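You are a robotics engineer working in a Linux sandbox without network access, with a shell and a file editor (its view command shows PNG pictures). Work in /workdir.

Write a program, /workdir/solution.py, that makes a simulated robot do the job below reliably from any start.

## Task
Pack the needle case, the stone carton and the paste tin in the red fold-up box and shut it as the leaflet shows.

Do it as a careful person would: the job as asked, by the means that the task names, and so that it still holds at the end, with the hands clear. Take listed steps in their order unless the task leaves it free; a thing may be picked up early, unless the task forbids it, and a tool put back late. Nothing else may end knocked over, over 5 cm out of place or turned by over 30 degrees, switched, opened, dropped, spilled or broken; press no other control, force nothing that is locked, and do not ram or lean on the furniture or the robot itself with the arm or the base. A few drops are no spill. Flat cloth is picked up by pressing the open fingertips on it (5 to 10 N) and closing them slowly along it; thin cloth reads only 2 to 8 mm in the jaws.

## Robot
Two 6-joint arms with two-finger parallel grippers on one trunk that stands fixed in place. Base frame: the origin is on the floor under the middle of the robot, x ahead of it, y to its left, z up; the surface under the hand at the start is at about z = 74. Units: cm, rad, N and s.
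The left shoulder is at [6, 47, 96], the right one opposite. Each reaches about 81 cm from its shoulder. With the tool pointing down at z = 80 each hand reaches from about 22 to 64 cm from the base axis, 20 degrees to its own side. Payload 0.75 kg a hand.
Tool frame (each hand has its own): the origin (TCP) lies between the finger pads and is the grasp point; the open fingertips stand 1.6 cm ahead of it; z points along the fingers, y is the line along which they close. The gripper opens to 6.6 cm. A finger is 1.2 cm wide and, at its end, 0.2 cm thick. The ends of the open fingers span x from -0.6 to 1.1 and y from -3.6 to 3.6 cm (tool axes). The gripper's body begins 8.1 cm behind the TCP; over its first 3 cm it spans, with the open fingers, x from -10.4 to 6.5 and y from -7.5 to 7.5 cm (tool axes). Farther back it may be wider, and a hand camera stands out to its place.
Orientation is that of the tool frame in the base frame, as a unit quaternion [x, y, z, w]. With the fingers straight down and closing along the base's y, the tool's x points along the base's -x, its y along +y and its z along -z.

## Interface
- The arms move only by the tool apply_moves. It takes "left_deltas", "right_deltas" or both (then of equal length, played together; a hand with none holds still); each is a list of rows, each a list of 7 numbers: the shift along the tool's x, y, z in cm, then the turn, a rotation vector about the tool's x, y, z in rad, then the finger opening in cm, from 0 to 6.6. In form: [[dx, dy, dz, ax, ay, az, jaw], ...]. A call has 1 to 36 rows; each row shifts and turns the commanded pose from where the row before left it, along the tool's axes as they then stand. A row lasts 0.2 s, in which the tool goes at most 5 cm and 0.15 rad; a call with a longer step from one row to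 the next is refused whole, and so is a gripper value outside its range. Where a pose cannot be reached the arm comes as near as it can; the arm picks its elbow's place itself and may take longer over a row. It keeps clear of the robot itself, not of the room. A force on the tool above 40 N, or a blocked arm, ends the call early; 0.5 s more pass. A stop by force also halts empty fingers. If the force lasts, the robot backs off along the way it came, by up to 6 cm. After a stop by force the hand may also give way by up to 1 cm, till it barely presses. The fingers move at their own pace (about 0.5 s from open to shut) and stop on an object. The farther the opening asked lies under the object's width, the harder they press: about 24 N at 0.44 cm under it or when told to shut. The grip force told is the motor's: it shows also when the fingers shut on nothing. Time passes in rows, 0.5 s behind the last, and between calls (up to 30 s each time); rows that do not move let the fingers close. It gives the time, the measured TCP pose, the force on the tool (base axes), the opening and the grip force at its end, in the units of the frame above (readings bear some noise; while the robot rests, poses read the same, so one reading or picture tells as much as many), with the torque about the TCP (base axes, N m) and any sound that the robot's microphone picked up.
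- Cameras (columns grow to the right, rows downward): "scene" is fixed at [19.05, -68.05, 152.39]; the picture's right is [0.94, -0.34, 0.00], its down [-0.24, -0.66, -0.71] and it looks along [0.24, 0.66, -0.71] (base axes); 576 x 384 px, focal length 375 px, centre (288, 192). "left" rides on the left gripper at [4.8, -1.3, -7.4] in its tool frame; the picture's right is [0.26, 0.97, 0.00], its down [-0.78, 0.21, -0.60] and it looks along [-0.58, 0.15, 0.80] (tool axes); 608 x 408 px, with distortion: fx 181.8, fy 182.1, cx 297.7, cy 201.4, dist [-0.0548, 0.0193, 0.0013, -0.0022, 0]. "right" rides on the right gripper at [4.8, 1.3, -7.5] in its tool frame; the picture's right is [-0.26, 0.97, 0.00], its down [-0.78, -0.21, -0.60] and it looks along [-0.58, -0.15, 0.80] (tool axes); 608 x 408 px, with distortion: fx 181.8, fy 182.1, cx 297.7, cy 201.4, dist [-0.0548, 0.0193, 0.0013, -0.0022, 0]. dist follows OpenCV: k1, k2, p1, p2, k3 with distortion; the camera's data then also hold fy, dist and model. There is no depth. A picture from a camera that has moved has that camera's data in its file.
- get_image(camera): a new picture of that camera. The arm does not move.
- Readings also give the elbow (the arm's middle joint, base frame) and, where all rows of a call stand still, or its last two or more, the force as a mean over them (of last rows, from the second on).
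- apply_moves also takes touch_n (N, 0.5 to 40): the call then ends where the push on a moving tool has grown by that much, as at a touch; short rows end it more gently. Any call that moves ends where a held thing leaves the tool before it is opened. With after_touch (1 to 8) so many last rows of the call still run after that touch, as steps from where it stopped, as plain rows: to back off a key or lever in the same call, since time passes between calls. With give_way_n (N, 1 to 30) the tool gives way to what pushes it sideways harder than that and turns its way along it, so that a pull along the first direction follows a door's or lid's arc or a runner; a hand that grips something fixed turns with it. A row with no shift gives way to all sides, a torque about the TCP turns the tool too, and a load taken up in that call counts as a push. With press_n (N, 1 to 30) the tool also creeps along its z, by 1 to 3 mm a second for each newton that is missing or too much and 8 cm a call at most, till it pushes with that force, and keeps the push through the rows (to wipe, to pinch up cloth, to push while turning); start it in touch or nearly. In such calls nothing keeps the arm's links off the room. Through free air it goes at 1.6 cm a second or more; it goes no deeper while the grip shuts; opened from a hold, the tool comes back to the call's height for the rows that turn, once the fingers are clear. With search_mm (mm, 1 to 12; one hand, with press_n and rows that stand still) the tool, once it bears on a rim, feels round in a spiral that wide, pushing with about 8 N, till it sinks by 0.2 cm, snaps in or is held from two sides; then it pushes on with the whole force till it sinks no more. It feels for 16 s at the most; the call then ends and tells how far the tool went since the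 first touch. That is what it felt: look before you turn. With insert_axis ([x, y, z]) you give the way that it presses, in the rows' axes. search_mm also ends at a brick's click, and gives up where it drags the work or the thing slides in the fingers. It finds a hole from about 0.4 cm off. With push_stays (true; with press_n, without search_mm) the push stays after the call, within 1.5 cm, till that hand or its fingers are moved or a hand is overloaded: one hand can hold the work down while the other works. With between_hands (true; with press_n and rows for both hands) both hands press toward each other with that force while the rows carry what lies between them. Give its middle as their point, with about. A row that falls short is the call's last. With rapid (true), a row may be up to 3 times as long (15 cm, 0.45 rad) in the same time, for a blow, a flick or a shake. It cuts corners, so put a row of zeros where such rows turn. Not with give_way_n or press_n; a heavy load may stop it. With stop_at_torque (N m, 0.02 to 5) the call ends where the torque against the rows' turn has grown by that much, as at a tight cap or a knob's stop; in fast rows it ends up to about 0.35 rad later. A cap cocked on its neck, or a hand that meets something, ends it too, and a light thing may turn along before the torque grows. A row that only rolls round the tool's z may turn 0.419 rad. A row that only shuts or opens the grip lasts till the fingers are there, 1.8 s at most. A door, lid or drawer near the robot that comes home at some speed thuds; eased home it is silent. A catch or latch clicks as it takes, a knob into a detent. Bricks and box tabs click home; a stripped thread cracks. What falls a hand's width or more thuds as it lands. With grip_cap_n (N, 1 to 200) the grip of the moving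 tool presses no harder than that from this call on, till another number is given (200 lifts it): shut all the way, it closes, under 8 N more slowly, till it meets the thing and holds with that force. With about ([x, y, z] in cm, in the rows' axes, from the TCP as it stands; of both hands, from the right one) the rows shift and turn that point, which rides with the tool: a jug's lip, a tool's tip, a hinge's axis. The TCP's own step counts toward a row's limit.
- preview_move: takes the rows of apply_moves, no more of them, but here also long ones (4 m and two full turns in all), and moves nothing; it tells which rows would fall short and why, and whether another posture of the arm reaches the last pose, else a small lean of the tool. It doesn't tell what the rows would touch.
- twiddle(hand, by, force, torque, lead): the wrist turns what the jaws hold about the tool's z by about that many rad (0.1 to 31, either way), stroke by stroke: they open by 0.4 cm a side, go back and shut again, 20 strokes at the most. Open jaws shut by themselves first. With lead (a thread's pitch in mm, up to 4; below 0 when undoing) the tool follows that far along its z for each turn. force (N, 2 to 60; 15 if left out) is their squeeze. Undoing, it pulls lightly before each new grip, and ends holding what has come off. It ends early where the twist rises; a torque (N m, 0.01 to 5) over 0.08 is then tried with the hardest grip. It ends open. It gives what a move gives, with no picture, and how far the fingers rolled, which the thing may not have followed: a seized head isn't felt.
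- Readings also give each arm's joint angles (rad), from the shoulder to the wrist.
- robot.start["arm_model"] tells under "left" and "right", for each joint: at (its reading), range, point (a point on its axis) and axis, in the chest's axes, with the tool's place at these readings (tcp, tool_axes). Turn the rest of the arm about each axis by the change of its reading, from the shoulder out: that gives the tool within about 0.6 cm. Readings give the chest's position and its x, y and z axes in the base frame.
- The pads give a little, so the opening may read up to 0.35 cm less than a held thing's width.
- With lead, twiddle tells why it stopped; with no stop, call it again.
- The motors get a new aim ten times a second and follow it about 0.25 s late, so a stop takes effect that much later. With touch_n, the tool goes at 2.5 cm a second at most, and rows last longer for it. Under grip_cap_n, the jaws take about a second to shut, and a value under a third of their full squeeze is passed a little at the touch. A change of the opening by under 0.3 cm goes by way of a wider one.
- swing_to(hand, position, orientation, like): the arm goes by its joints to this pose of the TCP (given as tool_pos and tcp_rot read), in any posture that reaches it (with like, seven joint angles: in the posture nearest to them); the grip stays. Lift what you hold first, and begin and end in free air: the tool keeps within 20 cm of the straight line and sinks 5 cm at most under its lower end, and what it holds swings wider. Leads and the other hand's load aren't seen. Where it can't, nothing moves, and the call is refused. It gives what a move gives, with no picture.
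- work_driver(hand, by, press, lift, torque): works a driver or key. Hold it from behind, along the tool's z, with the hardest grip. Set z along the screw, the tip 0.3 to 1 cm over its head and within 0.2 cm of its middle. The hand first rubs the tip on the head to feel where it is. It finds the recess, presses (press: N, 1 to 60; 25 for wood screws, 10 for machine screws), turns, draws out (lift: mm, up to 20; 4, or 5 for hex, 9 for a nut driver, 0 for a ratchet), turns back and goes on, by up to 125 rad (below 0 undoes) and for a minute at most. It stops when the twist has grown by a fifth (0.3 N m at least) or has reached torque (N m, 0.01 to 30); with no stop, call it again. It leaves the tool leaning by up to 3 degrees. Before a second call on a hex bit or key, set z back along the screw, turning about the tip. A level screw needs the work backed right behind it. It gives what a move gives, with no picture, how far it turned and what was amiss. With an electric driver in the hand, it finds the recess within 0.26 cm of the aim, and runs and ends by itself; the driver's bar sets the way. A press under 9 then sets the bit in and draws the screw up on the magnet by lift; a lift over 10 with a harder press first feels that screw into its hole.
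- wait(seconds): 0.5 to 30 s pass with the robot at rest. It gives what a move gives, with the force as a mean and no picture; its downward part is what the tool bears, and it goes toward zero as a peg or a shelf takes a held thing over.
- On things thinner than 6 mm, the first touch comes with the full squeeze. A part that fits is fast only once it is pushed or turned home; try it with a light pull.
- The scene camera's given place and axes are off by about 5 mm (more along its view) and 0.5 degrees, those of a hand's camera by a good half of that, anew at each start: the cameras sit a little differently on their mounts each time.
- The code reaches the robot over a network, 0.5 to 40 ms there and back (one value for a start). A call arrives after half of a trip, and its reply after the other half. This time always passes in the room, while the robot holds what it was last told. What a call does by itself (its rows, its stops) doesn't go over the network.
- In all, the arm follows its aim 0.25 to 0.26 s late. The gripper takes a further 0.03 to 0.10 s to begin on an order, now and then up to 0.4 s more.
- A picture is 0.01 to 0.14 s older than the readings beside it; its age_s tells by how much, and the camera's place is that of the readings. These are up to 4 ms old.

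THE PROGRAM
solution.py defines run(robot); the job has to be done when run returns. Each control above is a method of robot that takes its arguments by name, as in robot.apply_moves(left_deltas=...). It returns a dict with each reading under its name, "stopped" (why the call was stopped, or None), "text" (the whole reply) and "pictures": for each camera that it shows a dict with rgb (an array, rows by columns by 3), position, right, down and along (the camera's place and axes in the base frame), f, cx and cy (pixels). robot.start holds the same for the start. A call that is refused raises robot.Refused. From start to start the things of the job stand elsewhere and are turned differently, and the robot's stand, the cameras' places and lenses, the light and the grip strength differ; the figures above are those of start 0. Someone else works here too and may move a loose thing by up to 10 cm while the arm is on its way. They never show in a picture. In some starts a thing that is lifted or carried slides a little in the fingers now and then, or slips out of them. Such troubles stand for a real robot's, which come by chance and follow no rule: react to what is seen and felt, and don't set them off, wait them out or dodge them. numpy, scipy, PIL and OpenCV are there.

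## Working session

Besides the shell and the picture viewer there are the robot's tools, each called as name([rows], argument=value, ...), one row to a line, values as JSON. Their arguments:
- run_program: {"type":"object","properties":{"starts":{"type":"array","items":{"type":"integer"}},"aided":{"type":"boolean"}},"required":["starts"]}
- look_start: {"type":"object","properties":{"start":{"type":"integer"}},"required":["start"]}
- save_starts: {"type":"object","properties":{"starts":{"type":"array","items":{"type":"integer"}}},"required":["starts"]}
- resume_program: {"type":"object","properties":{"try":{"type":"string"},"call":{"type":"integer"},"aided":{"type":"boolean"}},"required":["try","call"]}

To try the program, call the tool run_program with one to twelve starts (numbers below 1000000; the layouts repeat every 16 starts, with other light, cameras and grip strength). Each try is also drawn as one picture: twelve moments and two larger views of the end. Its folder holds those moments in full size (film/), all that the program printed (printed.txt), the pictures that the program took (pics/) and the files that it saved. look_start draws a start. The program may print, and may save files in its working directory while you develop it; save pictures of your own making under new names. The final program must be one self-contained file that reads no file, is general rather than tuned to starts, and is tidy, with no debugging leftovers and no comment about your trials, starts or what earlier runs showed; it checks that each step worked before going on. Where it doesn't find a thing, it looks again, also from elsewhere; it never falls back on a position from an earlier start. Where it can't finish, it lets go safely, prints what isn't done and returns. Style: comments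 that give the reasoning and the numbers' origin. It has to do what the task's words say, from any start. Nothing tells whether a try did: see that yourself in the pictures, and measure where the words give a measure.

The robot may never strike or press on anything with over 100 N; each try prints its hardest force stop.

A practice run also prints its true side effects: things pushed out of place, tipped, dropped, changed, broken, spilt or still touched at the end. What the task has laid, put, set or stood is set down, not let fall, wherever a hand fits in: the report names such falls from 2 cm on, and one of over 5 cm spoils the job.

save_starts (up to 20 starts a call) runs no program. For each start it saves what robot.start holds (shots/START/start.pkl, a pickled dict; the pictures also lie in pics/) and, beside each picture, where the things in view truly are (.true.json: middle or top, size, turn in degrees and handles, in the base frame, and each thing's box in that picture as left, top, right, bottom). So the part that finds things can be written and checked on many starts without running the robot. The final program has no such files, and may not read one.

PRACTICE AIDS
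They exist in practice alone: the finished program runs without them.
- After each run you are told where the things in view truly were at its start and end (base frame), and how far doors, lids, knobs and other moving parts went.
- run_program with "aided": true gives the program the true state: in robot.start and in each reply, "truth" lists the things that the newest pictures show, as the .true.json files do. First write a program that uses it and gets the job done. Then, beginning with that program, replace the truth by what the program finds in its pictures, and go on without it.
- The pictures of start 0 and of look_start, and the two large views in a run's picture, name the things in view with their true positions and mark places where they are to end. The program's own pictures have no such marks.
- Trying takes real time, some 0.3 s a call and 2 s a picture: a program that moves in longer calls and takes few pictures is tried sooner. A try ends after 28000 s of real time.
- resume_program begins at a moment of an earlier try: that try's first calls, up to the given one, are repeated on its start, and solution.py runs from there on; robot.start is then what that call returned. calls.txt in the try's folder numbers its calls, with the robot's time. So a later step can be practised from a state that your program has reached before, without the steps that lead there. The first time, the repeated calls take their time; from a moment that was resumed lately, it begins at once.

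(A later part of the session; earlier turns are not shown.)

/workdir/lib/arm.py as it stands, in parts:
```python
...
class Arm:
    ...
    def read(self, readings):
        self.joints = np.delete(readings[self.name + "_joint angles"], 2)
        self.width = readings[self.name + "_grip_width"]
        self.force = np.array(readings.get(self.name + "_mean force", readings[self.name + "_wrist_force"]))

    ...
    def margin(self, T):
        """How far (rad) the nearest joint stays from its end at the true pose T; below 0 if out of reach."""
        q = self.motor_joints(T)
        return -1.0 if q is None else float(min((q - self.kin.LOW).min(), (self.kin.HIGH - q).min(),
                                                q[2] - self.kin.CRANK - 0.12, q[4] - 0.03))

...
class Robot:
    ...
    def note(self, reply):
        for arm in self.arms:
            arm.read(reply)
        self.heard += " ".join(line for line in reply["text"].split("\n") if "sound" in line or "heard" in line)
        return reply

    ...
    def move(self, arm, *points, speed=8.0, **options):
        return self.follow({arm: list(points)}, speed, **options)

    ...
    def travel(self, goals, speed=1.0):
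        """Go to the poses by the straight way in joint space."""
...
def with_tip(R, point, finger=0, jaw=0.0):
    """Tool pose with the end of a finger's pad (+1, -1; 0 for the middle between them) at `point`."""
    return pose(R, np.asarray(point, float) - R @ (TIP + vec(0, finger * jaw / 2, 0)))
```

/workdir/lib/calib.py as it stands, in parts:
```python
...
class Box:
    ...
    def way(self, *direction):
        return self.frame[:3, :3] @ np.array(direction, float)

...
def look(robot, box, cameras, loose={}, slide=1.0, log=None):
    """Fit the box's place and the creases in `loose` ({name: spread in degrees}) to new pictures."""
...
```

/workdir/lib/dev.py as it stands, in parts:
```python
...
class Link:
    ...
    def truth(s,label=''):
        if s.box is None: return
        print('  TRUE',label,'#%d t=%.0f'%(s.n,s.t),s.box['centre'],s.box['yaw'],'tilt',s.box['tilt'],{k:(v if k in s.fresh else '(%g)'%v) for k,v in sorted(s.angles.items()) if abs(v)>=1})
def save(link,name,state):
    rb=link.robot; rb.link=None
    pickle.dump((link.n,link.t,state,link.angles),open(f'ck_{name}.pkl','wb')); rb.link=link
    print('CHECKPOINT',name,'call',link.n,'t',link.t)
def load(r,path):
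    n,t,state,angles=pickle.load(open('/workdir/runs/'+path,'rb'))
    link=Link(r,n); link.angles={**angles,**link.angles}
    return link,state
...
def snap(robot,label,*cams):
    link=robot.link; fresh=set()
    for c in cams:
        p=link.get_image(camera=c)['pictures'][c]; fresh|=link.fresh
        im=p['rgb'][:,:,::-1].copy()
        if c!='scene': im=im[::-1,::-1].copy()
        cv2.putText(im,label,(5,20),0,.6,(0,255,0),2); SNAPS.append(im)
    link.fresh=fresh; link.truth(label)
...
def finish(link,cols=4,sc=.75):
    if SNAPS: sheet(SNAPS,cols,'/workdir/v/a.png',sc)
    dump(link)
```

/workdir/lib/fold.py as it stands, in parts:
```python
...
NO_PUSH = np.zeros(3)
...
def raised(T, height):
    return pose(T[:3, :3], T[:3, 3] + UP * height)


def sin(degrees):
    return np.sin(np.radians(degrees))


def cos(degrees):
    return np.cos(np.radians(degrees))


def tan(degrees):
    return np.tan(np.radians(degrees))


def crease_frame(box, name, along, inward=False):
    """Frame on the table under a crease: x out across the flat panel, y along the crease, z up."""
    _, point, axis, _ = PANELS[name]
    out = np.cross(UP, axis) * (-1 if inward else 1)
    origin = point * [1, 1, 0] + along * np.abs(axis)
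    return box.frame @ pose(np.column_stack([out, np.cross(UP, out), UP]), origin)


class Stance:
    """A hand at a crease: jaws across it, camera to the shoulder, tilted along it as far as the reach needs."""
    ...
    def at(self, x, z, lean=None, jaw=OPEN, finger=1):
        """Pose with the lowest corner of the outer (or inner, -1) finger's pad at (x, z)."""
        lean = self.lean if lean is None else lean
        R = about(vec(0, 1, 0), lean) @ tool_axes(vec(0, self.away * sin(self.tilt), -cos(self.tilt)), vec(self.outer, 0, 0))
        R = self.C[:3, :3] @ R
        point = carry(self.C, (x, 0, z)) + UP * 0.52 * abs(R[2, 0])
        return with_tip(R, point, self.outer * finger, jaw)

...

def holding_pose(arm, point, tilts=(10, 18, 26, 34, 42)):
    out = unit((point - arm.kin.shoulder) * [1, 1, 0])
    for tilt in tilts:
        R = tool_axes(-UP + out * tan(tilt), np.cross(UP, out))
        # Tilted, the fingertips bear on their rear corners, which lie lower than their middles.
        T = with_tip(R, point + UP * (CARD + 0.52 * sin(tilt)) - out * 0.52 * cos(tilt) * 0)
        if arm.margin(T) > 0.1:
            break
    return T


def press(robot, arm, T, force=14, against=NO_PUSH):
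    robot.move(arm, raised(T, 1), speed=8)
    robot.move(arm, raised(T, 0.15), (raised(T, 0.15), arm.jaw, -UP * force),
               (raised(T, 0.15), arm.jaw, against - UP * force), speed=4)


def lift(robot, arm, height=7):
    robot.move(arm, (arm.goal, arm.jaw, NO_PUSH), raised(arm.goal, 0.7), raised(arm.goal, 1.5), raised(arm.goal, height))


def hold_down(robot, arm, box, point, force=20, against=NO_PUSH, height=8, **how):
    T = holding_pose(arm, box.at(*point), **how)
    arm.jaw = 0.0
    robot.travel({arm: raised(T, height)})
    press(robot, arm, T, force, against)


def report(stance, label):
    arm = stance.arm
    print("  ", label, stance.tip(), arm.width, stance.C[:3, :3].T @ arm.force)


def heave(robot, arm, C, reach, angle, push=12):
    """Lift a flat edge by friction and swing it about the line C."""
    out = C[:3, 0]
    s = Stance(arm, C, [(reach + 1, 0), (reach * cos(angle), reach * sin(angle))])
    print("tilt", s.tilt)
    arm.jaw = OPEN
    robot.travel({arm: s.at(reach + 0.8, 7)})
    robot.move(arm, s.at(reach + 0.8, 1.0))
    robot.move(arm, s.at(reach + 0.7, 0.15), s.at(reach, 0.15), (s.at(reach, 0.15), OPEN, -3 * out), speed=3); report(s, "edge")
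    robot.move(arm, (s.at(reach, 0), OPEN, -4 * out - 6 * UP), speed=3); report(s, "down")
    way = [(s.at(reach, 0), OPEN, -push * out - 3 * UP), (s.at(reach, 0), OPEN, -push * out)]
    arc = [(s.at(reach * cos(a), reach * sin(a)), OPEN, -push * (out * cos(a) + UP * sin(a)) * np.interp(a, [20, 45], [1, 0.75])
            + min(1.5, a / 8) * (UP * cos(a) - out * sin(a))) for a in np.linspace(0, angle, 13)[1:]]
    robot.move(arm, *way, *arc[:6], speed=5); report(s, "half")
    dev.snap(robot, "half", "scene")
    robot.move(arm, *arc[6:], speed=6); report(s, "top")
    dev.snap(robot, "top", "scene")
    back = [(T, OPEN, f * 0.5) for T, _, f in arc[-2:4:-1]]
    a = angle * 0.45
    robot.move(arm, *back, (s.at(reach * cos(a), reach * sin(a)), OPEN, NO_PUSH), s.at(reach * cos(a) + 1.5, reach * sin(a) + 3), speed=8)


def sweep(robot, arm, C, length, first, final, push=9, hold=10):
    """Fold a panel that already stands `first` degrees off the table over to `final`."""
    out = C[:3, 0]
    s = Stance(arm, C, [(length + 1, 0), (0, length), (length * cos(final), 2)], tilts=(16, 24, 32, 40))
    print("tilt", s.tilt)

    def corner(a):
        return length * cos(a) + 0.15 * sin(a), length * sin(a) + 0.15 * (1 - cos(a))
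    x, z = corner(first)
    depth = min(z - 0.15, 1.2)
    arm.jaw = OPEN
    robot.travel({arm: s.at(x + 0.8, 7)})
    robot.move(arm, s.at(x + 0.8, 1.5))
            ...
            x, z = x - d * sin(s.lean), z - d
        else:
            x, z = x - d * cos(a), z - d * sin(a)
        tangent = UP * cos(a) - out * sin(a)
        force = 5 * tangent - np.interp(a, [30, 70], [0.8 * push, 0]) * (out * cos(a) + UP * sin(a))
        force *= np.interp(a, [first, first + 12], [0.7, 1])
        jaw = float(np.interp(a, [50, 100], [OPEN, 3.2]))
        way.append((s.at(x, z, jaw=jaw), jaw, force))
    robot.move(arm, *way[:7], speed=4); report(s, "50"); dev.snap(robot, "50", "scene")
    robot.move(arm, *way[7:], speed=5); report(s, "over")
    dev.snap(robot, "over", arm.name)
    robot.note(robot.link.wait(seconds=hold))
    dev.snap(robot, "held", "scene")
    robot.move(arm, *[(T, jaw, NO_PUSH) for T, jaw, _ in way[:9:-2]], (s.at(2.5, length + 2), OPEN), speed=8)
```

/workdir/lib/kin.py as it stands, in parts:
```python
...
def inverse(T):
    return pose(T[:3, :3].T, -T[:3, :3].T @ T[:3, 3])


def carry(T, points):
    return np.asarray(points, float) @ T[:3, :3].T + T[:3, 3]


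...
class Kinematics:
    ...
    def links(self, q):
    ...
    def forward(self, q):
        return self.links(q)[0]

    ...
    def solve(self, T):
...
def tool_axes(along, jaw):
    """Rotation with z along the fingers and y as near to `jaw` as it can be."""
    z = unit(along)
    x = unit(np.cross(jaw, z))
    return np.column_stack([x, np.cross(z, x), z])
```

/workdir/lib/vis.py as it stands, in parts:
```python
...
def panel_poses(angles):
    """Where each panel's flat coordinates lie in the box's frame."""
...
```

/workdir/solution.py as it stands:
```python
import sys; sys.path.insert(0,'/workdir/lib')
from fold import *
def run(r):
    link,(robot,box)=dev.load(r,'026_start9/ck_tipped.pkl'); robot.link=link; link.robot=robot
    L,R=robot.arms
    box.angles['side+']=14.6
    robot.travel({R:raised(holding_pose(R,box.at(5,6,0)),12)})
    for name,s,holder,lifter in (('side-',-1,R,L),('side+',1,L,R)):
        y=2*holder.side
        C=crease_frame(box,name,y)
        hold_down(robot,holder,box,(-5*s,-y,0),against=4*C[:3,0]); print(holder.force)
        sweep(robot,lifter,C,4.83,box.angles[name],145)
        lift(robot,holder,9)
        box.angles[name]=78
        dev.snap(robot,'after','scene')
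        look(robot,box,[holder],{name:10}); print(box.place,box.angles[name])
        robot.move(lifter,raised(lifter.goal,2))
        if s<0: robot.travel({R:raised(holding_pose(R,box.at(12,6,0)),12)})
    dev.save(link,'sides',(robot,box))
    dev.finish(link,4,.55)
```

View /workdir/v/a.png

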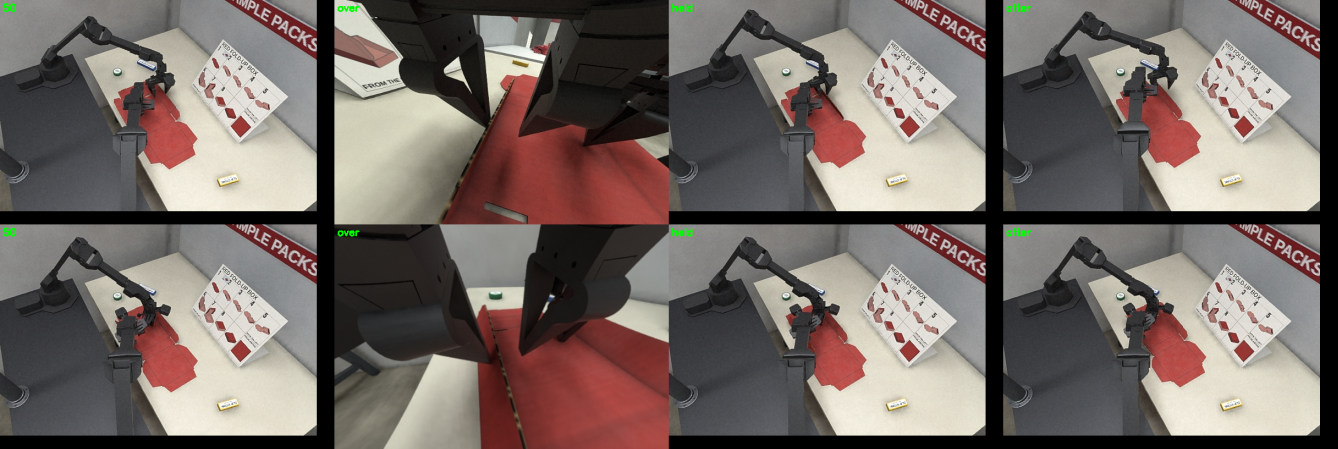

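```bash
cd /workdir; grep -l "sweep" runs/*/solution.py; cat runs/013_start9/solution.py | tail -30; grep -n "TRUE" runs/013_start9/printed.txt | head
```

```text
runs/016_start9/solution.py
runs/023_start9/solution.py
runs/027_start9/solution.py
    A.STIFFNESS[:]=(250,250,300,70,80,20)
    L,R=robot.arms; B=box.frame; X,Y=B[:3,0],B[:3,1]; at=box.at
    def rep(s): print(s,'out',dev.tip(L,B,-1),'w',L.width,'F',L.force,link.last['left_moment'],'R',dev.tip(R,B),R.force)
    out=unit((at(0,8,0)-R.kin.shoulder)*[1,1,0])
    H=tool_axes(-UP+out*.55,np.cross(UP,out))
    Q=tool_axes(-UP-X*.6,-X)
    def P(a,rad=4.83,below=1.0):
        p=at(9.14+rad*np.cos(np.radians(a)),-5,.15+rad*np.sin(np.radians(a)))+Q[:,2]*below
        return with_tip(Q,p,-1,OPEN)
    robot.move(L,pose(L.goal[:3,:3],L.goal[:3,3]+UP*4))
    robot.travel({R:with_tip(H,at(0,9,5)),L:with_tip(Q,at(17,-5,4),-1,OPEN)})
    # free run for the force's zero
    shift=pose(position=X*5+UP*0.3)
    robot.move(L,shift@P(10),speed=4)
    for a in (15,20,25,30,35,40,50):
        T=shift@P(a);robot.move(L,T,T,T,speed=2);rep(('free',a))
    T=with_tip(H,at(0,9,.5));robot.move(R,T,(T,OPEN,-UP*15),T,T,speed=4)
    robot.move(L,shift@P(12),P(12),speed=4)
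    for a in (15,20,25,30,35,40,50,60,75,90,105):
        T=P(a) if a<=60 else P(a,3.9,0)
        robot.move(L,T,T,T,speed=2);rep(a)
        dev.snap(robot,str(a),'left')
        if a in (50,):
            robot.move(L,P(30),P(20),speed=3);dev.snap(robot,'back','left')
    robot.move(L,P(80,3.9,0),P(65,3.9,0),speed=3);dev.snap(robot,'back','left')
    link.wait(seconds=30);dev.snap(robot,'30s','left')
    for a in (115,130,150):
        T=P(a,3.9,0);robot.move(L,P(95,3.9,0),P(a-10,3.9,0),T,T,T,speed=3);rep(a);dev.snap(robot,str(a),'left')
        robot.move(L,P(a-20,3.9,0),P(a-40,3.9,0),speed=3);dev.snap(robot,'back','left')
    dev.finish(link,5,.6)
25:  TRUE 15 #53 t=105 [44.2, 9.6, 74.1] -180.0 tilt 0 {'side+': 15.9}
27:  TRUE 20 #55 t=106 [44.2, 9.6, 74.1] -180.0 tilt 0 {'side+': 15.9}
29:  TRUE 25 #57 t=108 [44.2, 9.6, 74.1] -180.0 tilt 0 {'side+': 16.3}
31:  TRUE 30 #59 t=109 [44.2, 9.6, 74.1] -180.0 tilt 0 {'side+': 20.7}
33:  TRUE 35 #61 t=111 [44.2, 9.6, 74.1] -180.0 tilt 0 {'side+': 23.4}
35:  TRUE 40 #63 t=112 [44.2, 9.6, 74.1] -180.0 tilt 0 {'side+': 28.1}
37:  TRUE 50 #65 t=114 [44.2, 9.6, 74.1] -180.0 tilt 0 {'side+': 35.3}
38:  TRUE back #67 t=115 [44.2, 9.6, 74.1] -180.0 tilt 0 {'side+': 17.8}
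40:  TRUE 60 #69 t=118 [44.2, 9.6, 74.2] -180.0 tilt 0 {'side+': 43.5}
42:  TRUE 75 #71 t=120 [44.3, 9.6, 74.2] -180.0 tilt 0 {'side+': 55.7}
```

```bash
cd /workdir; ls runs/027_start9/pics runs/027_start9/film; python3 - <<'EOF'
import cv2,glob,numpy as np
fs=sorted(glob.glob('runs/026_start9/pics/*scene.png'))
ims=[cv2.imread(fs[i])[20:250,130:370] for i in (0,2,3,5)]
ims=[cv2.resize(np.clip((i/255.)**0.6*255,0,255).astype(np.uint8),None,fx=2.4,fy=2.4,interpolation=cv2.INTER_CUBIC) for i in ims]
cv2.imwrite('v/a.png',np.vstack([np.hstack(ims[:2]),np.hstack(ims[2:])]))
EOF
```

```text
runs/027_start9/film:
00_81s.png
01_94s.png
02_101s.png
03_114s.png
04_130s.png
05_146s.png
06_151s.png
07_165s.png
08_181s.png
09_201s.png
10_201s.png
11_205s.png

runs/027_start9/pics:
103_scene.json
103_scene.png
105_left.json
105_left.png
108_scene.json
108_scene.png
111_scene.json
111_scene.png
112_right.json
112_right.png
123_scene.json
123_scene.png
125_right.json
125_right.png
128_scene.json
128_scene.png
131_scene.json
131_scene.png
132_left.json
132_left.png
```

View /workdir/v/a.png

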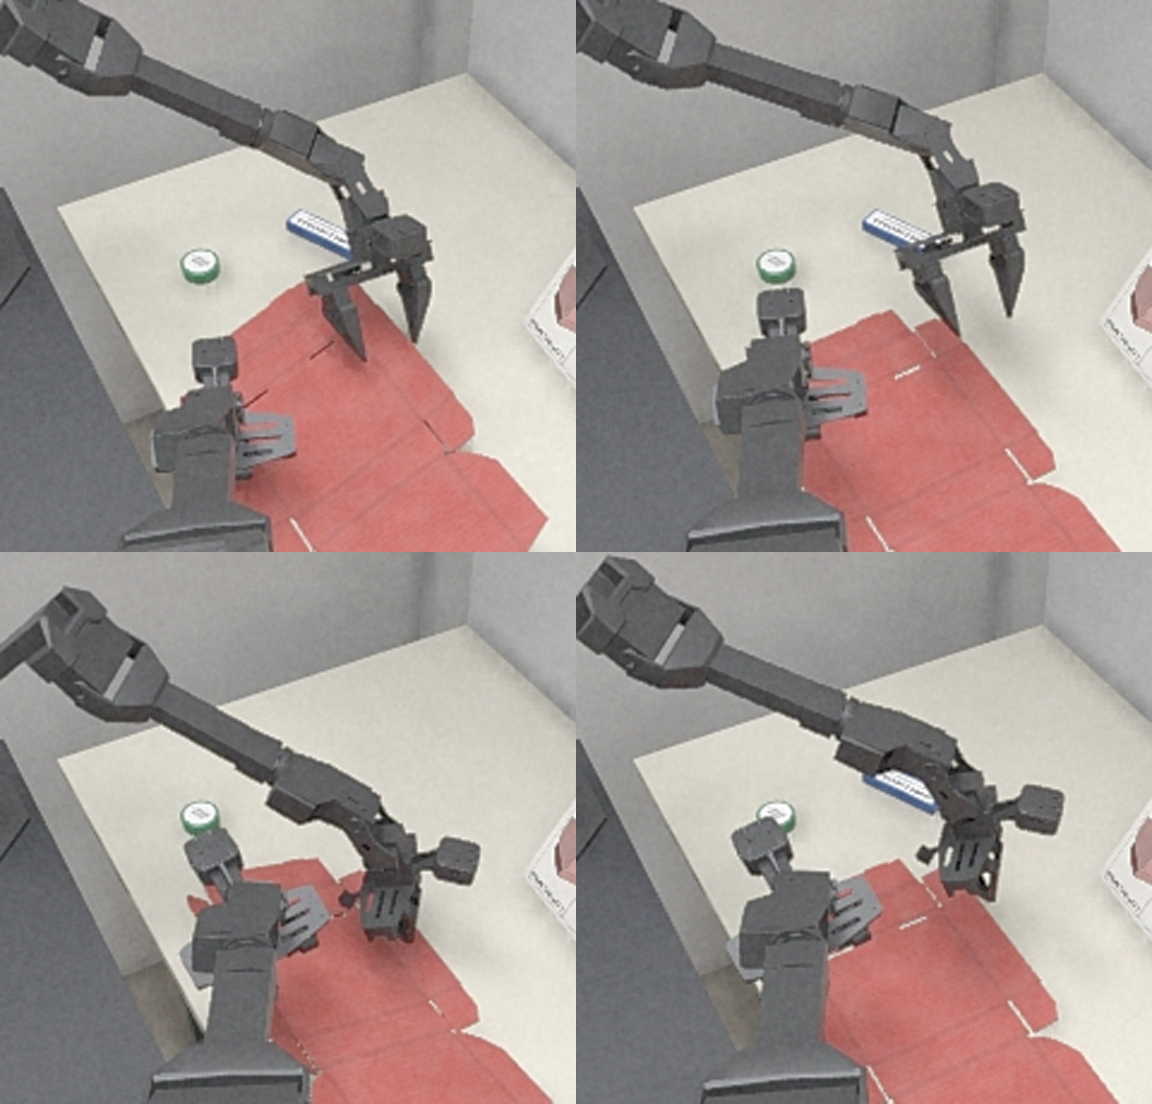

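```bash
cd /workdir; cat > lib/clear.py <<'EOF'
from fold import *
def spheres(arm,T,jaw):
    S=[(0,y,-10,2.8) for y in (-5.3,-2.7,0,2.7,5.3)]+[(-7.8,0,-10.8,3.0),(4.8,-1.3*arm.side,-8.3,2.0),(0,0,-14,3.5),(0,0,-20,4)]
    for s in (-1,1): S+=[(.4,s*(jaw/2+.4),.9,.7),(0,s*(jaw/2+1.1),-1.5,1.5),(0,s*(jaw/2+1.8),-4.5,2.3)]
    S=np.array(S); P=carry(T,S[:,:3]); q=arm.kin.solve(T)
    if q is not None:
        w=arm.kin.links(q)[2]; P=np.vstack([P,[w[3]+(w[2]-w[3])*k for k in (.2,.4,.6,.8)]]); return P,np.r_[S[:,3],[3.2]*4]
    return P,S[:,3]
def clearance(a,A,ja,b,B,jb):
    (P,r),(Q,s)=spheres(a,A,ja),spheres(b,B,jb)
    D=np.linalg.norm(P[:,None]-Q[None],axis=2)-r[:,None]-s[None]
    return round(D.min(),1),tuple(int(i) for i in np.unravel_index(D.argmin(),D.shape))
EOF
cat > t1.py <<'EOF'
import sys; sys.path.insert(0,'lib')
from clear import *
n,t,(robot,box),ang=pickle.load(open('runs/026_start9/ck_tipped.pkl','rb')) if (pickle:=__import__('pickle')) else 0
L,R=robot.arms
log=pickle.load(open('runs/027_start9/log.pkl','rb'))
for e in log:
    if e['n'] in (80,98): print(e['n'],clearance(L,L.kin.forward(e['arms']['left']['q']+L.offsets),1,R,R.kin.forward(e['arms']['right']['q']+R.offsets),1))
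box.place=vec(39,7,180)
for name,s,A,B in (('side-',-1,R,L),('side+',1,L,R)):
  for dy in (4,6,8):
    for ta,tb in ((24,24),(32,32),(40,24),(40,32)):
        C=crease_frame(box,name,dy/2*A.side); sb=Stance(B,C,[(0,0)],tilts=(tb,))
        Ca=crease_frame(box,name,-dy/2*A.side); sa=Stance(A,Ca,[(0,0)],lean=0,tilts=(ta,))
        TA=sa.at(-15,.3,jaw=0); TB=sb.at(-3,2.3,jaw=3.2)
        print(name,dy,ta,tb,clearance(A,TA,0,B,TB,3.2),round(A.margin(TA),2),round(B.margin(TB),2),round(B.margin(sb.at(5.6,0)),2))
EOF
python3 t1.py
```

```text
80 (np.float64(0.2), (0, 5))
98 (np.float64(-0.1), (0, 0))
side- 4 24 24 (np.float64(2.9), (5, 0)) 0.37 0.46 0.24
side- 4 32 32 (np.float64(5.7), (5, 0)) 0.4 0.48 0.27
side- 4 40 24 (np.float64(6.2), (5, 0)) 0.42 0.46 0.24
side- 4 40 32 (np.float64(7.1), (11, 10)) 0.42 0.48 0.27
side- 6 24 24 (np.float64(4.4), (5, 0)) 0.39 0.48 0.26
side- 6 32 32 (np.float64(7.2), (5, 5)) 0.42 0.5 0.28
side- 6 40 24 (np.float64(7.2), (5, 5)) 0.42 0.48 0.26
side- 6 40 32 (np.float64(8.2), (5, 5)) 0.42 0.5 0.28
side- 8 24 24 (np.float64(6.0), (5, 0)) 0.42 0.5 0.28
side- 8 32 32 (np.float64(8.2), (5, 5)) 0.45 0.51 0.3
side- 8 40 24 (np.float64(8.1), (5, 5)) 0.42 0.5 0.28
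side- 8 40 32 (np.float64(9.3), (5, 5)) 0.42 0.51 0.3
side+ 4 24 24 (np.float64(2.9), (5, 0)) 0.44 0.42 0.45
side+ 4 32 32 (np.float64(5.7), (5, 0)) 0.45 0.43 0.27
side+ 4 40 24 (np.float64(6.2), (5, 0)) 0.44 0.42 0.45
side+ 4 40 32 (np.float64(7.1), (11, 10)) 0.44 0.43 0.27
side+ 6 24 24 (np.float64(4.4), (5, 0)) 0.45 0.45 0.42
side+ 6 32 32 (np.float64(7.2), (5, 5)) 0.46 0.42 0.25
side+ 6 40 24 (np.float64(7.2), (5, 5)) 0.46 0.45 0.42
side+ 6 40 32 (np.float64(8.2), (5, 5)) 0.46 0.42 0.25
side+ 8 24 24 (np.float64(6.0), (5, 0)) 0.47 0.47 0.4
side+ 8 32 32 (np.float64(8.2), (5, 5)) 0.48 0.4 0.24
side+ 8 40 24 (np.float64(8.1), (5, 5)) 0.47 0.47 0.4
side+ 8 40 32 (np.float64(9.3), (5, 5)) 0.47 0.4 0.24
```

```bash
cd /workdir; python3 - <<'EOF'
import re
s=open('lib/fold.py').read()
a=s.index('def holding_pose'); b=s.index('def press')
s=s[:a]+'''def holding_pose(arm, box, point, tilt=32):
    """Shut fingers on a flat panel, tilted along the box's length so that the hand keeps to its own side."""
    away = box.way(0, 1, 0) * np.sign(box.way(0, 1, 0) @ (box.at(*point) - arm.kin.shoulder))
    R = tool_axes(-UP + away * tan(tilt), np.cross(UP, away))
    # Tilted, the fingertips bear on their rear corners, which lie lower than their middles.
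    return with_tip(R, box.at(*point) + UP * (CARD + 0.52 * sin(tilt)))


'''+s[b:]
s=s.replace("T = holding_pose(arm, box.at(*point), **how)","T = holding_pose(arm, box, point, **how)")
s=s.replace("tilts=(16, 24, 32, 40))\n    print","tilts=(30, 38))\n    print")
s=s.replace('''    s = Stance(arm, C, [(reach + 1, 0), (reach * cos(angle), reach * sin(angle))])
''','''    s = Stance(arm, C, [(reach + 1, 0), (reach * cos(angle), reach * sin(angle))], tilts=tilts)
''').replace("def heave(robot, arm, C, reach, angle, push=12):","def heave(robot, arm, C, reach, angle, push=12, tilts=(16, 24, 32, 40)):")
s=s.replace('''*way, *arc[:6], speed=5); report(s, "half")
    dev.snap(robot, "half", "scene")
    robot.move(arm, *arc[6:], speed=6); report(s, "top")
    dev.snap(robot, "top", "scene")''','''*way, *arc, speed=6); report(s, "top")
    robot.note(robot.link.wait(seconds=3))
    dev.snap(robot, "top", "scene")''')
s=s.replace('''    robot.move(arm, *way[:7], speed=4); report(s, "50"); dev.snap(robot, "50", "scene")
    robot.move(arm, *way[7:], speed=5); report(s, "over")
    dev.snap(robot, "over", arm.name)
''','''    robot.move(arm, *way, speed=5); report(s, "over")
''').replace('''dev.snap(robot, "held", "scene")''','''dev.snap(robot, "held", arm.name)''')
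s+='''

def fold_ear(robot, arm, box, name, final=150, radius=3.5):
    """Swing an ear in with the shut fingers, which reach 1.7 cm below its top edge."""
    s, end = (1 if name.endswith("+") else -1), (-1 if name.startswith("front") else 1)
    away = box.way(0, -end, 0)

    def at(angle, tilt):
        T = box.frame @ panel_poses({**box.angles, name: angle})[name]
        edge = carry(T, (13.8 * s, end * (EAR_Y + radius), -0.9))
        R = tool_axes(-UP + away * tan(tilt), np.cross(UP, away))
        return with_tip(R, edge + R[:, 2] * 1.7)
    tilt = next((t for t in (8, 16, 24) if min(arm.margin(at(a, t)) for a in (-20, 90)) > 0.1), 32)
    print("tilt", tilt)
    arm.jaw = 0.0
    robot.travel({arm: raised(at(-20, tilt), 4)})
    robot.move(arm, *[at(a, tilt) for a in np.linspace(-20, final, 14)], speed=7)
    robot.note(robot.link.wait(seconds=4))
    dev.snap(robot, name, "scene")
    robot.move(arm, *[at(a, tilt) for a in np.linspace(final, 70, 7)], raised(at(70, tilt), 4.5))
    box.angles[name] = 83
'''
open('lib/fold.py','w').write(s)
EOF
cat > solution.py <<'EOF'
import sys; sys.path.insert(0,'/workdir/lib')
from fold import *
def run(r):
    link,(robot,box)=dev.load(r,'026_start9/ck_tipped.pkl'); robot.link=link; link.robot=robot
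    L,R=robot.arms
    box.angles['side+']=14.6
    robot.travel({R:raised(holding_pose(R,box,(5,6,0)),12)})
    def wall(name,s,mid,length,holder,lifter):
        y=2*holder.side
        C=crease_frame(box,name,mid+y)
        hold_down(robot,holder,box,(-4.5*s,mid-y,0),against=4*C[:3,0],height=9); print(holder.force)
        sweep(robot,lifter,C,length,box.angles[name],148)
        lift(robot,holder,9)
        box.angles[name]=78
        dev.snap(robot,'after','scene')
        look(robot,box,[holder],{name:10}); print(box.place,box.angles[name])
    wall('side-',-1,0,4.83,R,L)
    robot.travel({R:raised(holding_pose(R,box,(12,6,0)),9)})
    wall('side+',1,0,4.83,L,R)
    dev.save(link,'sides',(robot,box))
    robot.travel({R:raised(holding_pose(R,box,(-12,22,0)),12)})
    for name,s,holder,lifter in (('wing+',1,L,R),('wing-',-1,R,L)):
        C=crease_frame(box,name,22,inward=True)
        hold_down(robot,holder,box,(11.2*s,22,0),against=5*C[:3,0],height=10,tilt=28); print(holder.force)
        heave(robot,lifter,C,21.43,48)
        lift(robot,holder)
        dev.snap(robot,'after','scene')
        box.angles[name]=12
        look(robot,box,[holder],{name:10}); print(box.place,box.angles[name])
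    dev.save(link,'wtip',(robot,box))
    dev.finish(link,4,.55)
EOF
```

```text
(no output)
```

resume_program(try="026_start9", call=70, aided=true)

```text
start 9: the program ran to its end; ended at 258 s after 57 calls; force stops 0; side effects: none; picture: runs/028_start9/film.png
truly, at the start (base frame, cm): needle case middle [55.4, 38.8, 74.9], turned 116.0 degrees; red fold-up box inside top [44.0, 9.5, 74.3], turned -180.0 degrees; stone carton middle [51.8, -41.3, 75.0], turned 166.0 degrees; paste tin middle [37.2, 41.7, 75.0], turned -68.0 degrees; red fold-up box middle [44.0, 9.6, 74.1], turned -180.0 degrees; red fold-up box inner wall middle [44.0, 26.1, 74.1], turned to 0.0 degrees (shut 90.0, open 0.0); red fold-up box wall top middle [44.0, 23.5, 74.1], turned to -0.0 degrees (shut 90.0, open 0.0); red fold-up box right back ear middle [32.5, -1.4, 74.1], turned to 0.0 degrees (shut 90.0, open 0.0); red fold-up box right lid wing middle [33.5, -12.3, 74.1], turned to 0.0 degrees (shut 90.0, open 0.0); red fold-up box front wall middle [44.0, 20.7, 74.1], turned to -0.0 degrees (shut 90.0, open 0.0); red fold-up box right front ear middle [32.4, 20.9, 74.1], turned to -0.0 degrees (shut 90.0, open 0.0); red fold-up box left front ear middle [55.5, 20.9, 74.1], turned to -0.0 degrees (shut 90.0, open 0.0); red fold-up box right side middle [32.4, 9.6, 74.1], turned to 0.0 degrees (shut 90.0, open 0.0); red fold-up box lid middle [44.0, -12.0, 74.1], turned to 0.0 degrees (shut 90.0, open 0.0); red fold-up box back wall middle [44.0, -1.4, 74.1], turned to -0.0 degrees (shut 90.0, open 0.0); red fold-up box lid flap middle [44.1, -22.1, 74.1], turned to 0.0 degrees (shut 90.0, open 0.0)
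truly, at the end (base frame, cm): needle case middle [55.4, 38.8, 74.9], turned 116.0 degrees; red fold-up box inside top [40.3, 7.8, 74.3], turned -178.0 degrees; stone carton middle [51.8, -41.3, 75.0], turned 166.0 degrees; paste tin middle [37.2, 41.7, 75.0], turned -68.0 degrees; red fold-up box middle [40.2, 7.9, 74.2], turned -178.0 degrees; red fold-up box left lid wing middle [51.3, -13.7, 74.5], turned to 12.1 degrees (shut 90.0, open 0.0); red fold-up box right lid wing middle [30.3, -14.3, 74.6], turned to 15.3 degrees (shut 90.0, open 0.0); red fold-up box left back ear middle [50.0, -2.8, 76.5], turned to -1.0 degrees (shut 90.0, open 0.0); red fold-up box right back ear middle [31.0, -3.3, 76.5], turned to -2.7 degrees (shut 90.0, open 0.0); red fold-up box lid middle [40.8, -13.7, 74.1], turned to 0.0 degrees (shut 90.0, open 0.0); red fold-up box lid flap middle [41.1, -23.8, 74.2], turned to 0.0 degrees (shut 90.0, open 0.0); red fold-up box back wall middle [40.5, -3.1, 74.2], turned to -0.0 degrees (shut 90.0, open 0.0); red fold-up box right side middle [30.8, 7.7, 76.6], turned to 83.6 degrees (shut 90.0, open 0.0); red fold-up box left side middle [49.7, 8.2, 76.5], turned to 82.7 degrees (shut 90.0, open 0.0); leaflet middle [78.5, -9.9, 87.3], turned -93.0 degrees; red fold-up box right front ear middle [30.4, 18.9, 76.5], turned to -3.6 degrees (shut 90.0, open 0.0)
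truly, parts that move: red fold-up box inner wall turns from 90 (shut) to 0 (open) degrees: 0 at the start, 0 to 0 on the way, -0 at the end; red fold-up box wall top turns from 90 (shut) to 0 (open) degrees: -0 at the start, -0 to -0 on the way, -0 at the end; red fold-up box right back ear turns from 90 (shut) to 0 (open) degrees: 0 at the start, -17.1 to 0.5 on the way, -2.7 at the end; red fold-up box right lid wing turns from 90 (shut) to 0 (open) degrees: 0 at the start, -0.1 to 44.8 on the way, 15.3 at the end; red fold-up box front wall turns from 90 (shut) to 0 (open) degrees: -0 at the start, -0 to 0.7 on the way, 0 at the end; red fold-up box right front ear turns from 90 (shut) to 0 (open) degrees: -0 at the start, -17.1 to 0.2 on the way, -3.6 at the end; red fold-up box left front ear turns from 90 (shut) to 0 (open) degrees: -0 at the start, -12.8 to 0.2 on the way, -1 at the end; red fold-up box right side turns from 90 (shut) to 0 (open) degrees: 0 at the start, 0 to 142.3 on the way, 83.6 at the end
[-5.2 -0.3 14.7]
tilt 30
   edge [5.17 0.29 0.35] 6.6 [16.6  -2.31  8.5 ]
   over [-2.31  0.3   2.67] 3.23 [11.5  -1.91  8.1 ]
  TRUE held #80 t=164 [39.8, 8.6, 74.1] -180.0 tilt 0 {'back ear-': -12.8, 'front ear-': -12.8, 'side+': 14.6, 'side-': 140.7, 'wing+': '(1.4)', 'wing-': '(1.4)'}
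  TRUE after #83 t=170 [40.0, 8.6, 74.1] -180.0 tilt 0 {'back ear-': -1.0, 'front ear-': -1.1, 'side+': 14.6, 'side-': 83.4, 'wing+': '(1.4)', 'wing-': '(1.4)'}
[ 40.12   9.18 180.31] 81.13827990405578
[ 9.4 -3.5 22.5]
tilt 30
   edge [ 4.54 -0.25  0.47] 6.6 [7.43 4.66 1.3 ]
   over [-2.22 -0.35  2.53] 3.27 [12.06 10.44 12.5 ]
  TRUE held #94 t=196 [39.9, 8.7, 74.1] -180.0 tilt 0 {'back ear+': -17.1, 'back ear-': -1.0, 'front ear+': -17.1, 'front ear-': -1.1, 'side+': 142.3, 'side-': 83.3, 'wing+': '(1.4)', 'wing-': '(1.4)'}
  TRUE after #97 t=202 [39.9, 8.7, 74.2] -180.0 tilt 0 {'back ear+': -4.7, 'back ear-': -1.0, 'front ear+': -4.7, 'front ear-': -1.1, 'side+': 84.3, 'side-': 83.3, 'wing+': 1.3, 'wing-': '(1.4)'}
[ 39.97   9.09 181.08] 86.04472804287659
CHECKPOINT sides call 98 t 201.7
[-9.6 10.9 19.9]
tilt 16
   edge [21.49 -0.18  0.29] 6.6 [7.11 0.47 0.1 ]
   down [21.5  -0.2   0.28] 6.6 [ 7.59 -0.44 12.9 ]
   top [13.71 -0.44 14.94] 6.6 [ 9.18  4.33 -0.9 ]
  TRUE top #109 t=226 [37.1, 8.4, 81.1] 180.0 tilt 49 {'back ear+': -2.0, 'back ear-': -1.0, 'front ear+': -3.6, 'front ear-': -1.0, 'side+': 83.8, 'side-': 83.3, 'wing+': 44.8, 'wing-': 2.7}
  TRUE after #112 t=232 [40.5, 8.0, 74.2] 179.0 tilt 0 {'back ear+': -2.6, 'back ear-': -1.0, 'front ear+': -3.6, 'front ear-': -1.0, 'side+': 83.6, 'side-': 82.9, 'wing+': 9.6, 'wing-': 1.3}
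[ 40.87   8.51 179.71] 11.0791124456449
[15.6  2.8 24.2]
tilt 32
   edge [21.19  0.09  0.56] 6.6 [  9.46 -11.95   2.6 ]
   down [21.19 -0.18  0.16] 6.6 [-0.03  5.7  12.  ]
   top [13.83 -0.53 14.66] 6.6 [ 11.36 -11.94  -0.8 ]
  TRUE top #123 t=252 [43.1, 8.1, 80.6] 180.0 tilt 44 {'back ear+': -2.7, 'back ear-': -1.0, 'front ear+': -3.6, 'front ear-': '(-1)', 'side+': 83.6, 'side-': 82.8, 'wing+': 26.1, 'wing-': 40.9}
  TRUE after #126 t=258 [40.2, 7.9, 74.2] -178.0 tilt 0 {'back ear+': -2.7, 'back ear-': -1.0, 'front ear+': -3.6, 'front ear-': '(-1)', 'side+': 83.6, 'side-': 82.7, 'wing+': 15.3, 'wing-': 12.1}
[ 40.38   8.22 182.04] 16.41985659873221
CHECKPOINT wtip call 127 t 257.7
```

View /workdir/v/a.png

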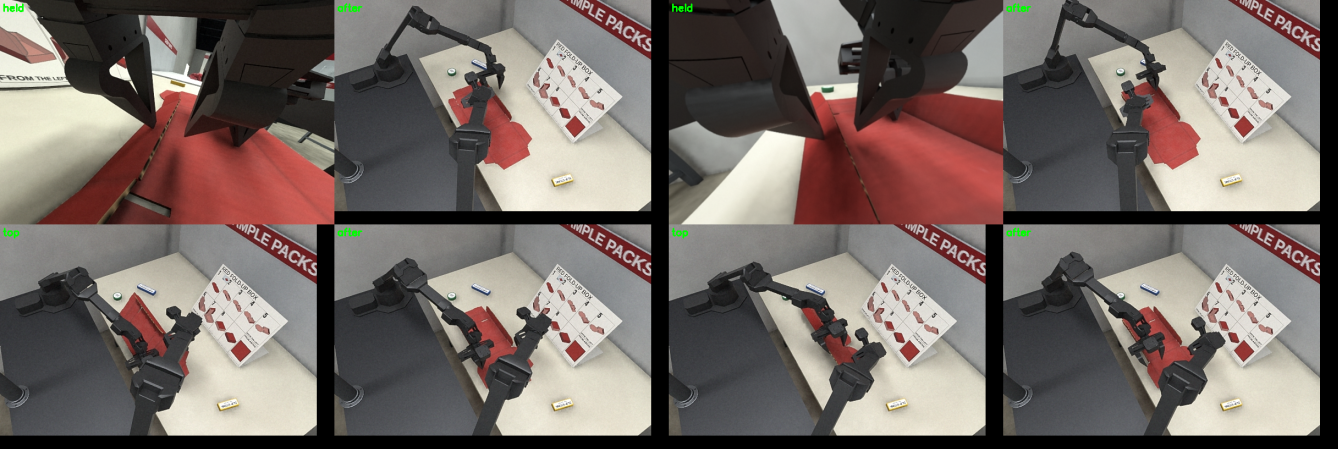

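```bash
cd /workdir; cat >> lib/fold.py <<'EOF'


def roll_front(robot, arm, box, along=0.0):
    """Push the front strip up and over with the inner finger, then squeeze the inner wall home."""
    C = crease_frame(box, "front", along)
    s = Stance(arm, C, [(10, 3), (0, 3)], tilts=(0, 8, 16))
    out = C[:3, 0]

    def on_inner(front, rest, r):
        top = min(0.6 * rest, 88)
        T = inverse(C) @ box.frame @ panel_poses({"front": front, "top": top, "inner": rest - top})["inner"]
        return carry(T, (along, INNER_Y - r, 0))[::2]
    first = box.angles["front"]
    x, z = on_inner(first, 0, 4.65)
    depth = min(1.4, z - 0.6)
    arm.jaw = 0.0
    robot.travel({arm: s.at(x + 1.5, z + 5, 40, 0, -1)})
    robot.move(arm, s.at(x + 1.2, z - depth, 40, 0, -1))
    way = []
    for a in np.linspace(first, 80, 9):
        x, z = on_inner(a, np.interp(a, [first, 45], [0, 12]), 4.65)
        way.append((s.at(x + 0.1, z - depth, 40, 0, -1), 0.0, 3 * (UP * cos(a) - out * sin(a)) - out * np.interp(a, [first, 60], [2, 0])))
    robot.move(arm, *way, speed=5); report(s, "up"); dev.snap(robot, "up", arm.name)
    way = []
    for b, lean, jaw in ((15, 40, 0), (30, 38, 1.5), (45, 36, 3.5), (60, 32, 5.2), (75, 29, 5.6), (90, 25, 5.6), (105, 20, 5.0),
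                         (120, 14, 4.3), (135, 10, 3.6), (150, 6, 2.9), (165, 3, 2.0)):
        x, z = on_inner(92, b, 3.3)
        force = np.interp(b, [100, 150], [5, 0]) * (UP * cos(92 + b) - out * sin(92 + b)) * [1, 1, 1]
        if b > 88:
            force = -UP * np.interp(b, [90, 135, 165], [5, 4, 1])
        way.append((s.at(x, z, lean, jaw, -1), jaw, force))
    for part, label in ((way[:6], "90"), (way[6:9], "135"), (way[9:], "165")):
        robot.move(arm, *part, speed=4); report(s, label); dev.snap(robot, label, arm.name)
    T = s.at(-0.85, 1.4, 0, 1.0, -1)
    robot.move(arm, (T, 1.3, NO_PUSH), (T, 0.5), T, T, T, speed=4); report(s, "home"); dev.snap(robot, "home", arm.name)
    robot.move(arm, (T, 3.0), T, T, raised(T, 6))
    box.angles.update(front=90, top=90, inner=90)
EOF
cat > solution.py <<'EOF'
import sys; sys.path.insert(0,'/workdir/lib')
from fold import *
def run(r):
    link,(robot,box)=dev.load(r,'028_start9/ck_wtip.pkl'); robot.link=link; link.robot=robot
    L,R=robot.arms
    box.angles['wing+']=15; box.angles['wing-']=12
    def wall(name,s,mid,length,holder,lifter):
        y=2*holder.side
        C=crease_frame(box,name,mid+y)
        hold_down(robot,holder,box,(-4.5*s,mid-y,0),against=4*C[:3,0],height=9); print(holder.force)
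        sweep(robot,lifter,C,length,box.angles[name],158)
        lift(robot,holder,9)
        box.angles[name]=85
        look(robot,box,[holder],{name:10}); print(box.place,box.angles[name]); link.truth()
    wall('wing-',-1,22,4.07,L,R)
    robot.travel({L:raised(holding_pose(L,box,(12,18,0)),9)})
    wall('wing+',1,22,4.07,R,L)
    dev.save(link,'wings',(robot,box))
    robot.travel({L:raised(holding_pose(L,box,(9,-12,0),15),9)})
    hold_down(robot,R,box,(0,7,0),force=15,height=9)
    for name in ('front ear+','front ear-'): fold_ear(robot,L,box,name)
    lift(robot,R,9)
    robot.travel({R:raised(holding_pose(R,box,(9,13,0),15),9)})
    hold_down(robot,L,box,(0,-5,0),force=15,height=9)
    for name in ('back ear+','back ear-'): fold_ear(robot,R,box,name)
    lift(robot,L,9)
    look(robot,box,[L]); print(box.place); link.truth()
    dev.save(link,'ears',(robot,box))
    robot.travel({L:raised(holding_pose(L,box,(0,-18,0),15),9)})
    C=crease_frame(box,'front',0)
    hold_down(robot,R,box,(0,3,0),against=5*C[:3,0],height=9,tilt=36)
    heave(robot,L,C,10.14,55,tilts=(0,8,16))
    box.angles['front']=24
    look(robot,box,[L],{'front':10}); print(box.place,box.angles['front']); link.truth()
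    dev.save(link,'strip',(robot,box))
    roll_front(robot,L,box)
    lift(robot,R,9)
    dev.snap(robot,'end','left','scene')
    dev.save(link,'front',(robot,box))
    dev.finish(link,4,.55)
EOF
```

```text
(no output)
```

resume_program(try="028_start9", call=127, aided=true)

```text
start 9: the program ran to its end; ended at 436 s after 85 calls; force stops 0; side effects: none; picture: runs/029_start9/film.png
truly, at the start (base frame, cm): needle case middle [55.4, 38.8, 74.9], turned 116.0 degrees; red fold-up box inside top [44.0, 9.5, 74.3], turned -180.0 degrees; stone carton middle [51.8, -41.3, 75.0], turned 166.0 degrees; paste tin middle [37.2, 41.7, 75.0], turned -68.0 degrees; red fold-up box middle [44.0, 9.6, 74.1], turned -180.0 degrees; red fold-up box inner wall middle [44.0, 26.1, 74.1], turned to 0.0 degrees (shut 90.0, open 0.0); red fold-up box wall top middle [44.0, 23.5, 74.1], turned to -0.0 degrees (shut 90.0, open 0.0); red fold-up box right back ear middle [32.5, -1.4, 74.1], turned to 0.0 degrees (shut 90.0, open 0.0); red fold-up box right lid wing middle [33.5, -12.3, 74.1], turned to 0.0 degrees (shut 90.0, open 0.0); red fold-up box front wall middle [44.0, 20.7, 74.1], turned to -0.0 degrees (shut 90.0, open 0.0); red fold-up box right front ear middle [32.4, 20.9, 74.1], turned to -0.0 degrees (shut 90.0, open 0.0); red fold-up box left front ear middle [55.5, 20.9, 74.1], turned to -0.0 degrees (shut 90.0, open 0.0); red fold-up box right side middle [32.4, 9.6, 74.1], turned to 0.0 degrees (shut 90.0, open 0.0); red fold-up box lid middle [44.0, -12.0, 74.1], turned to 0.0 degrees (shut 90.0, open 0.0); red fold-up box back wall middle [44.0, -1.4, 74.1], turned to -0.0 degrees (shut 90.0, open 0.0); red fold-up box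 lid flap middle [44.1, -22.1, 74.1], turned to 0.0 degrees (shut 90.0, open 0.0)
truly, at the end (base frame, cm): needle case middle [55.4, 38.8, 74.9], turned 116.0 degrees; red fold-up box inside top [40.8, 7.9, 74.3], turned -176.0 degrees; stone carton middle [51.8, -41.3, 75.0], turned 166.0 degrees; paste tin middle [37.2, 41.7, 75.0], turned -68.0 degrees; red fold-up box middle [40.8, 8.0, 74.1], turned -176.0 degrees; red fold-up box front wall middle [40.0, 19.1, 74.2], turned to 0.6 degrees (shut 90.0, open 0.0); red fold-up box wall top middle [39.8, 21.8, 74.3], turned to 12.5 degrees (shut 90.0, open 0.0); red fold-up box left front ear middle [49.6, 19.9, 76.5], turned to 1.4 degrees (shut 90.0, open 0.0); red fold-up box left back ear middle [48.6, -0.5, 77.1], turned to 73.5 degrees (shut 90.0, open 0.0); red fold-up box inner wall middle [39.6, 24.4, 74.9], turned to -0.3 degrees (shut 90.0, open 0.0); red fold-up box right front ear middle [30.6, 18.6, 76.5], turned to -0.6 degrees (shut 90.0, open 0.0); red fold-up box back wall middle [41.6, -3.0, 74.1], turned to 0.0 degrees (shut 90.0, open 0.0); red fold-up box left side middle [50.5, 8.7, 76.5], turned to 76.9 degrees (shut 90.0, open 0.0); red fold-up box right side middle [31.4, 7.3, 76.6], turned to 84.3 degrees (shut 90.0, open 0.0); red fold-up box lid middle [42.3, -13.5, 74.1], turned to -0.0 degrees (shut 90.0, open 0.0); red fold-up box left lid wing middle [50.7, -13.3, 76.0], turned to 101.8 degrees (shut 90.0, open 0.0)
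truly, parts that move: red fold-up box inner wall turns from 90 (shut) to 0 (open) degrees: 0 at the start, -1.4 to 1.1 on the way, -0.3 at the end; red fold-up box wall top turns from 90 (shut) to 0 (open) degrees: -0 at the start, -0.7 to 12.5 on the way, 12.5 at the end; red fold-up box right back ear turns from 90 (shut) to 0 (open) degrees: 0 at the start, -17.1 to 1.1 on the way, 1.1 at the end; red fold-up box right lid wing turns from 90 (shut) to 0 (open) degrees: 0 at the start, -0.1 to 164.1 on the way, 97.6 at the end; red fold-up box front wall turns from 90 (shut) to 0 (open) degrees: -0 at the start, -0 to 0.9 on the way, 0.6 at the end; red fold-up box right front ear turns from 90 (shut) to 0 (open) degrees: -0 at the start, -17.1 to 1.5 on the way, -0.6 at the end; red fold-up box left front ear turns from 90 (shut) to 0 (open) degrees: -0 at the start, -12.8 to 1.4 on the way, 1.4 at the end; red fold-up box right side turns from 90 (shut) to 0 (open) degrees: 0 at the start, 0 to 142.3 on the way, 84.3 at the end
101.9}
tilt 32
  TRUE back ear- #180 t=383 [40.8, 8.4, 74.1] -176.0 tilt 0 {'back ear+': 1.1, 'back ear-': 128.5, 'front ear-': 1.3, 'side+': 84.4, 'side-': 78.2, 'wing+': '(97.6)', 'wing-': 101.8}
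[ 41.09   7.81 184.1 ]
  TRUE  #183 t=389 [40.8, 8.3, 74.1] -176.0 tilt 0 {'back ear+': '(1.1)', 'back ear-': 73.6, 'front ear-': 1.3, 'side+': 84.4, 'side-': 76.9, 'wing+': '(97.6)', 'wing-': 101.8}
CHECKPOINT ears call 183 t 388.7
tilt 0
   edge [10.61 -0.11  0.17] 6.6 [12.23  4.14  1.2 ]
   down [10.65 -0.22  0.09] 6.6 [ 9.85  1.7  15.9 ]
   top [5.77 0.55 7.39] 6.6 [3.86 4.84 0.6 ]
  TRUE top #194 t=410 [40.8, 7.9, 74.1] -176.0 tilt 0 {'back ear+': 1.1, 'back ear-': 73.5, 'front ear-': 1.4, 'inner': -1.4, 'side+': 84.3, 'side-': 76.9, 'top': 11.8, 'wing+': '(97.6)', 'wing-': '(101.8)'}
[ 41.17   8.17 184.8 ] 13.562242037226532
  TRUE  #196 t=413 [40.7, 8.0, 74.1] -176.0 tilt 0 {'back ear+': 1.1, 'back ear-': 73.5, 'front ear-': 1.4, 'inner': -1.4, 'side+': 84.3, 'side-': 76.9, 'top': 11.8, 'wing+': '(97.6)', 'wing-': '(101.8)'}
CHECKPOINT strip call 196 t 413.2
   up [0.71 0.   8.93] 0.0 [3.98 4.38 2.6 ]
  TRUE up #200 t=421 [40.8, 8.0, 74.1] -176.0 tilt 0 {'back ear+': 1.1, 'back ear-': 73.5, 'front ear-': 1.4, 'side+': 84.3, 'side-': 76.9, 'top': 12.5, 'wing+': '(97.6)', 'wing-': '(101.8)'}
   90 [1.59 0.38 2.34] 5.61 [4.49 5.64 2.3 ]
  TRUE 90 #202 t=424 [40.8, 8.0, 74.1] -176.0 tilt 0 {'back ear+': 1.1, 'back ear-': 73.5, 'front ear-': 1.4, 'side+': 84.3, 'side-': 76.9, 'top': 12.5, 'wing+': '(97.6)', 'wing-': '(101.8)'}
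   135 [0.4  0.16 2.  ] 3.6 [5.4  5.77 2.1 ]
  TRUE 135 #204 t=426 [40.8, 8.0, 74.1] -176.0 tilt 0 {'back ear+': 1.1, 'back ear-': 73.5, 'front ear-': 1.4, 'side+': 84.3, 'side-': 76.9, 'top': 12.5, 'wing+': '(97.6)', 'wing-': '(101.8)'}
   165 [-0.17 -0.42  3.04] 2.01 [4.83 4.91 0.6 ]
  TRUE 165 #206 t=427 [40.8, 8.0, 74.1] -176.0 tilt 0 {'back ear+': 1.1, 'back ear-': 73.5, 'front ear-': 1.4, 'side+': 84.3, 'side-': 76.9, 'top': 12.5, 'wing+': '(97.6)', 'wing-': '(101.8)'}
   home [-0.48 -0.28  2.43] 0.43 [5.37 4.95 1.78]
  TRUE home #208 t=428 [40.8, 8.0, 74.1] -176.0 tilt 0 {'back ear+': 1.1, 'back ear-': 73.5, 'front ear-': 1.4, 'side+': 84.3, 'side-': 76.9, 'top': 12.5, 'wing+': '(97.6)', 'wing-': '(101.8)'}
  TRUE end #212 t=436 [40.8, 8.0, 74.1] -176.0 tilt 0 {'back ear+': 1.1, 'back ear-': 73.5, 'front ear-': 1.4, 'side+': 84.3, 'side-': 76.9, 'top': 12.5, 'wing+': '(97.6)', 'wing-': '(101.8)'}
CHECKPOINT front call 212 t 435.5
```

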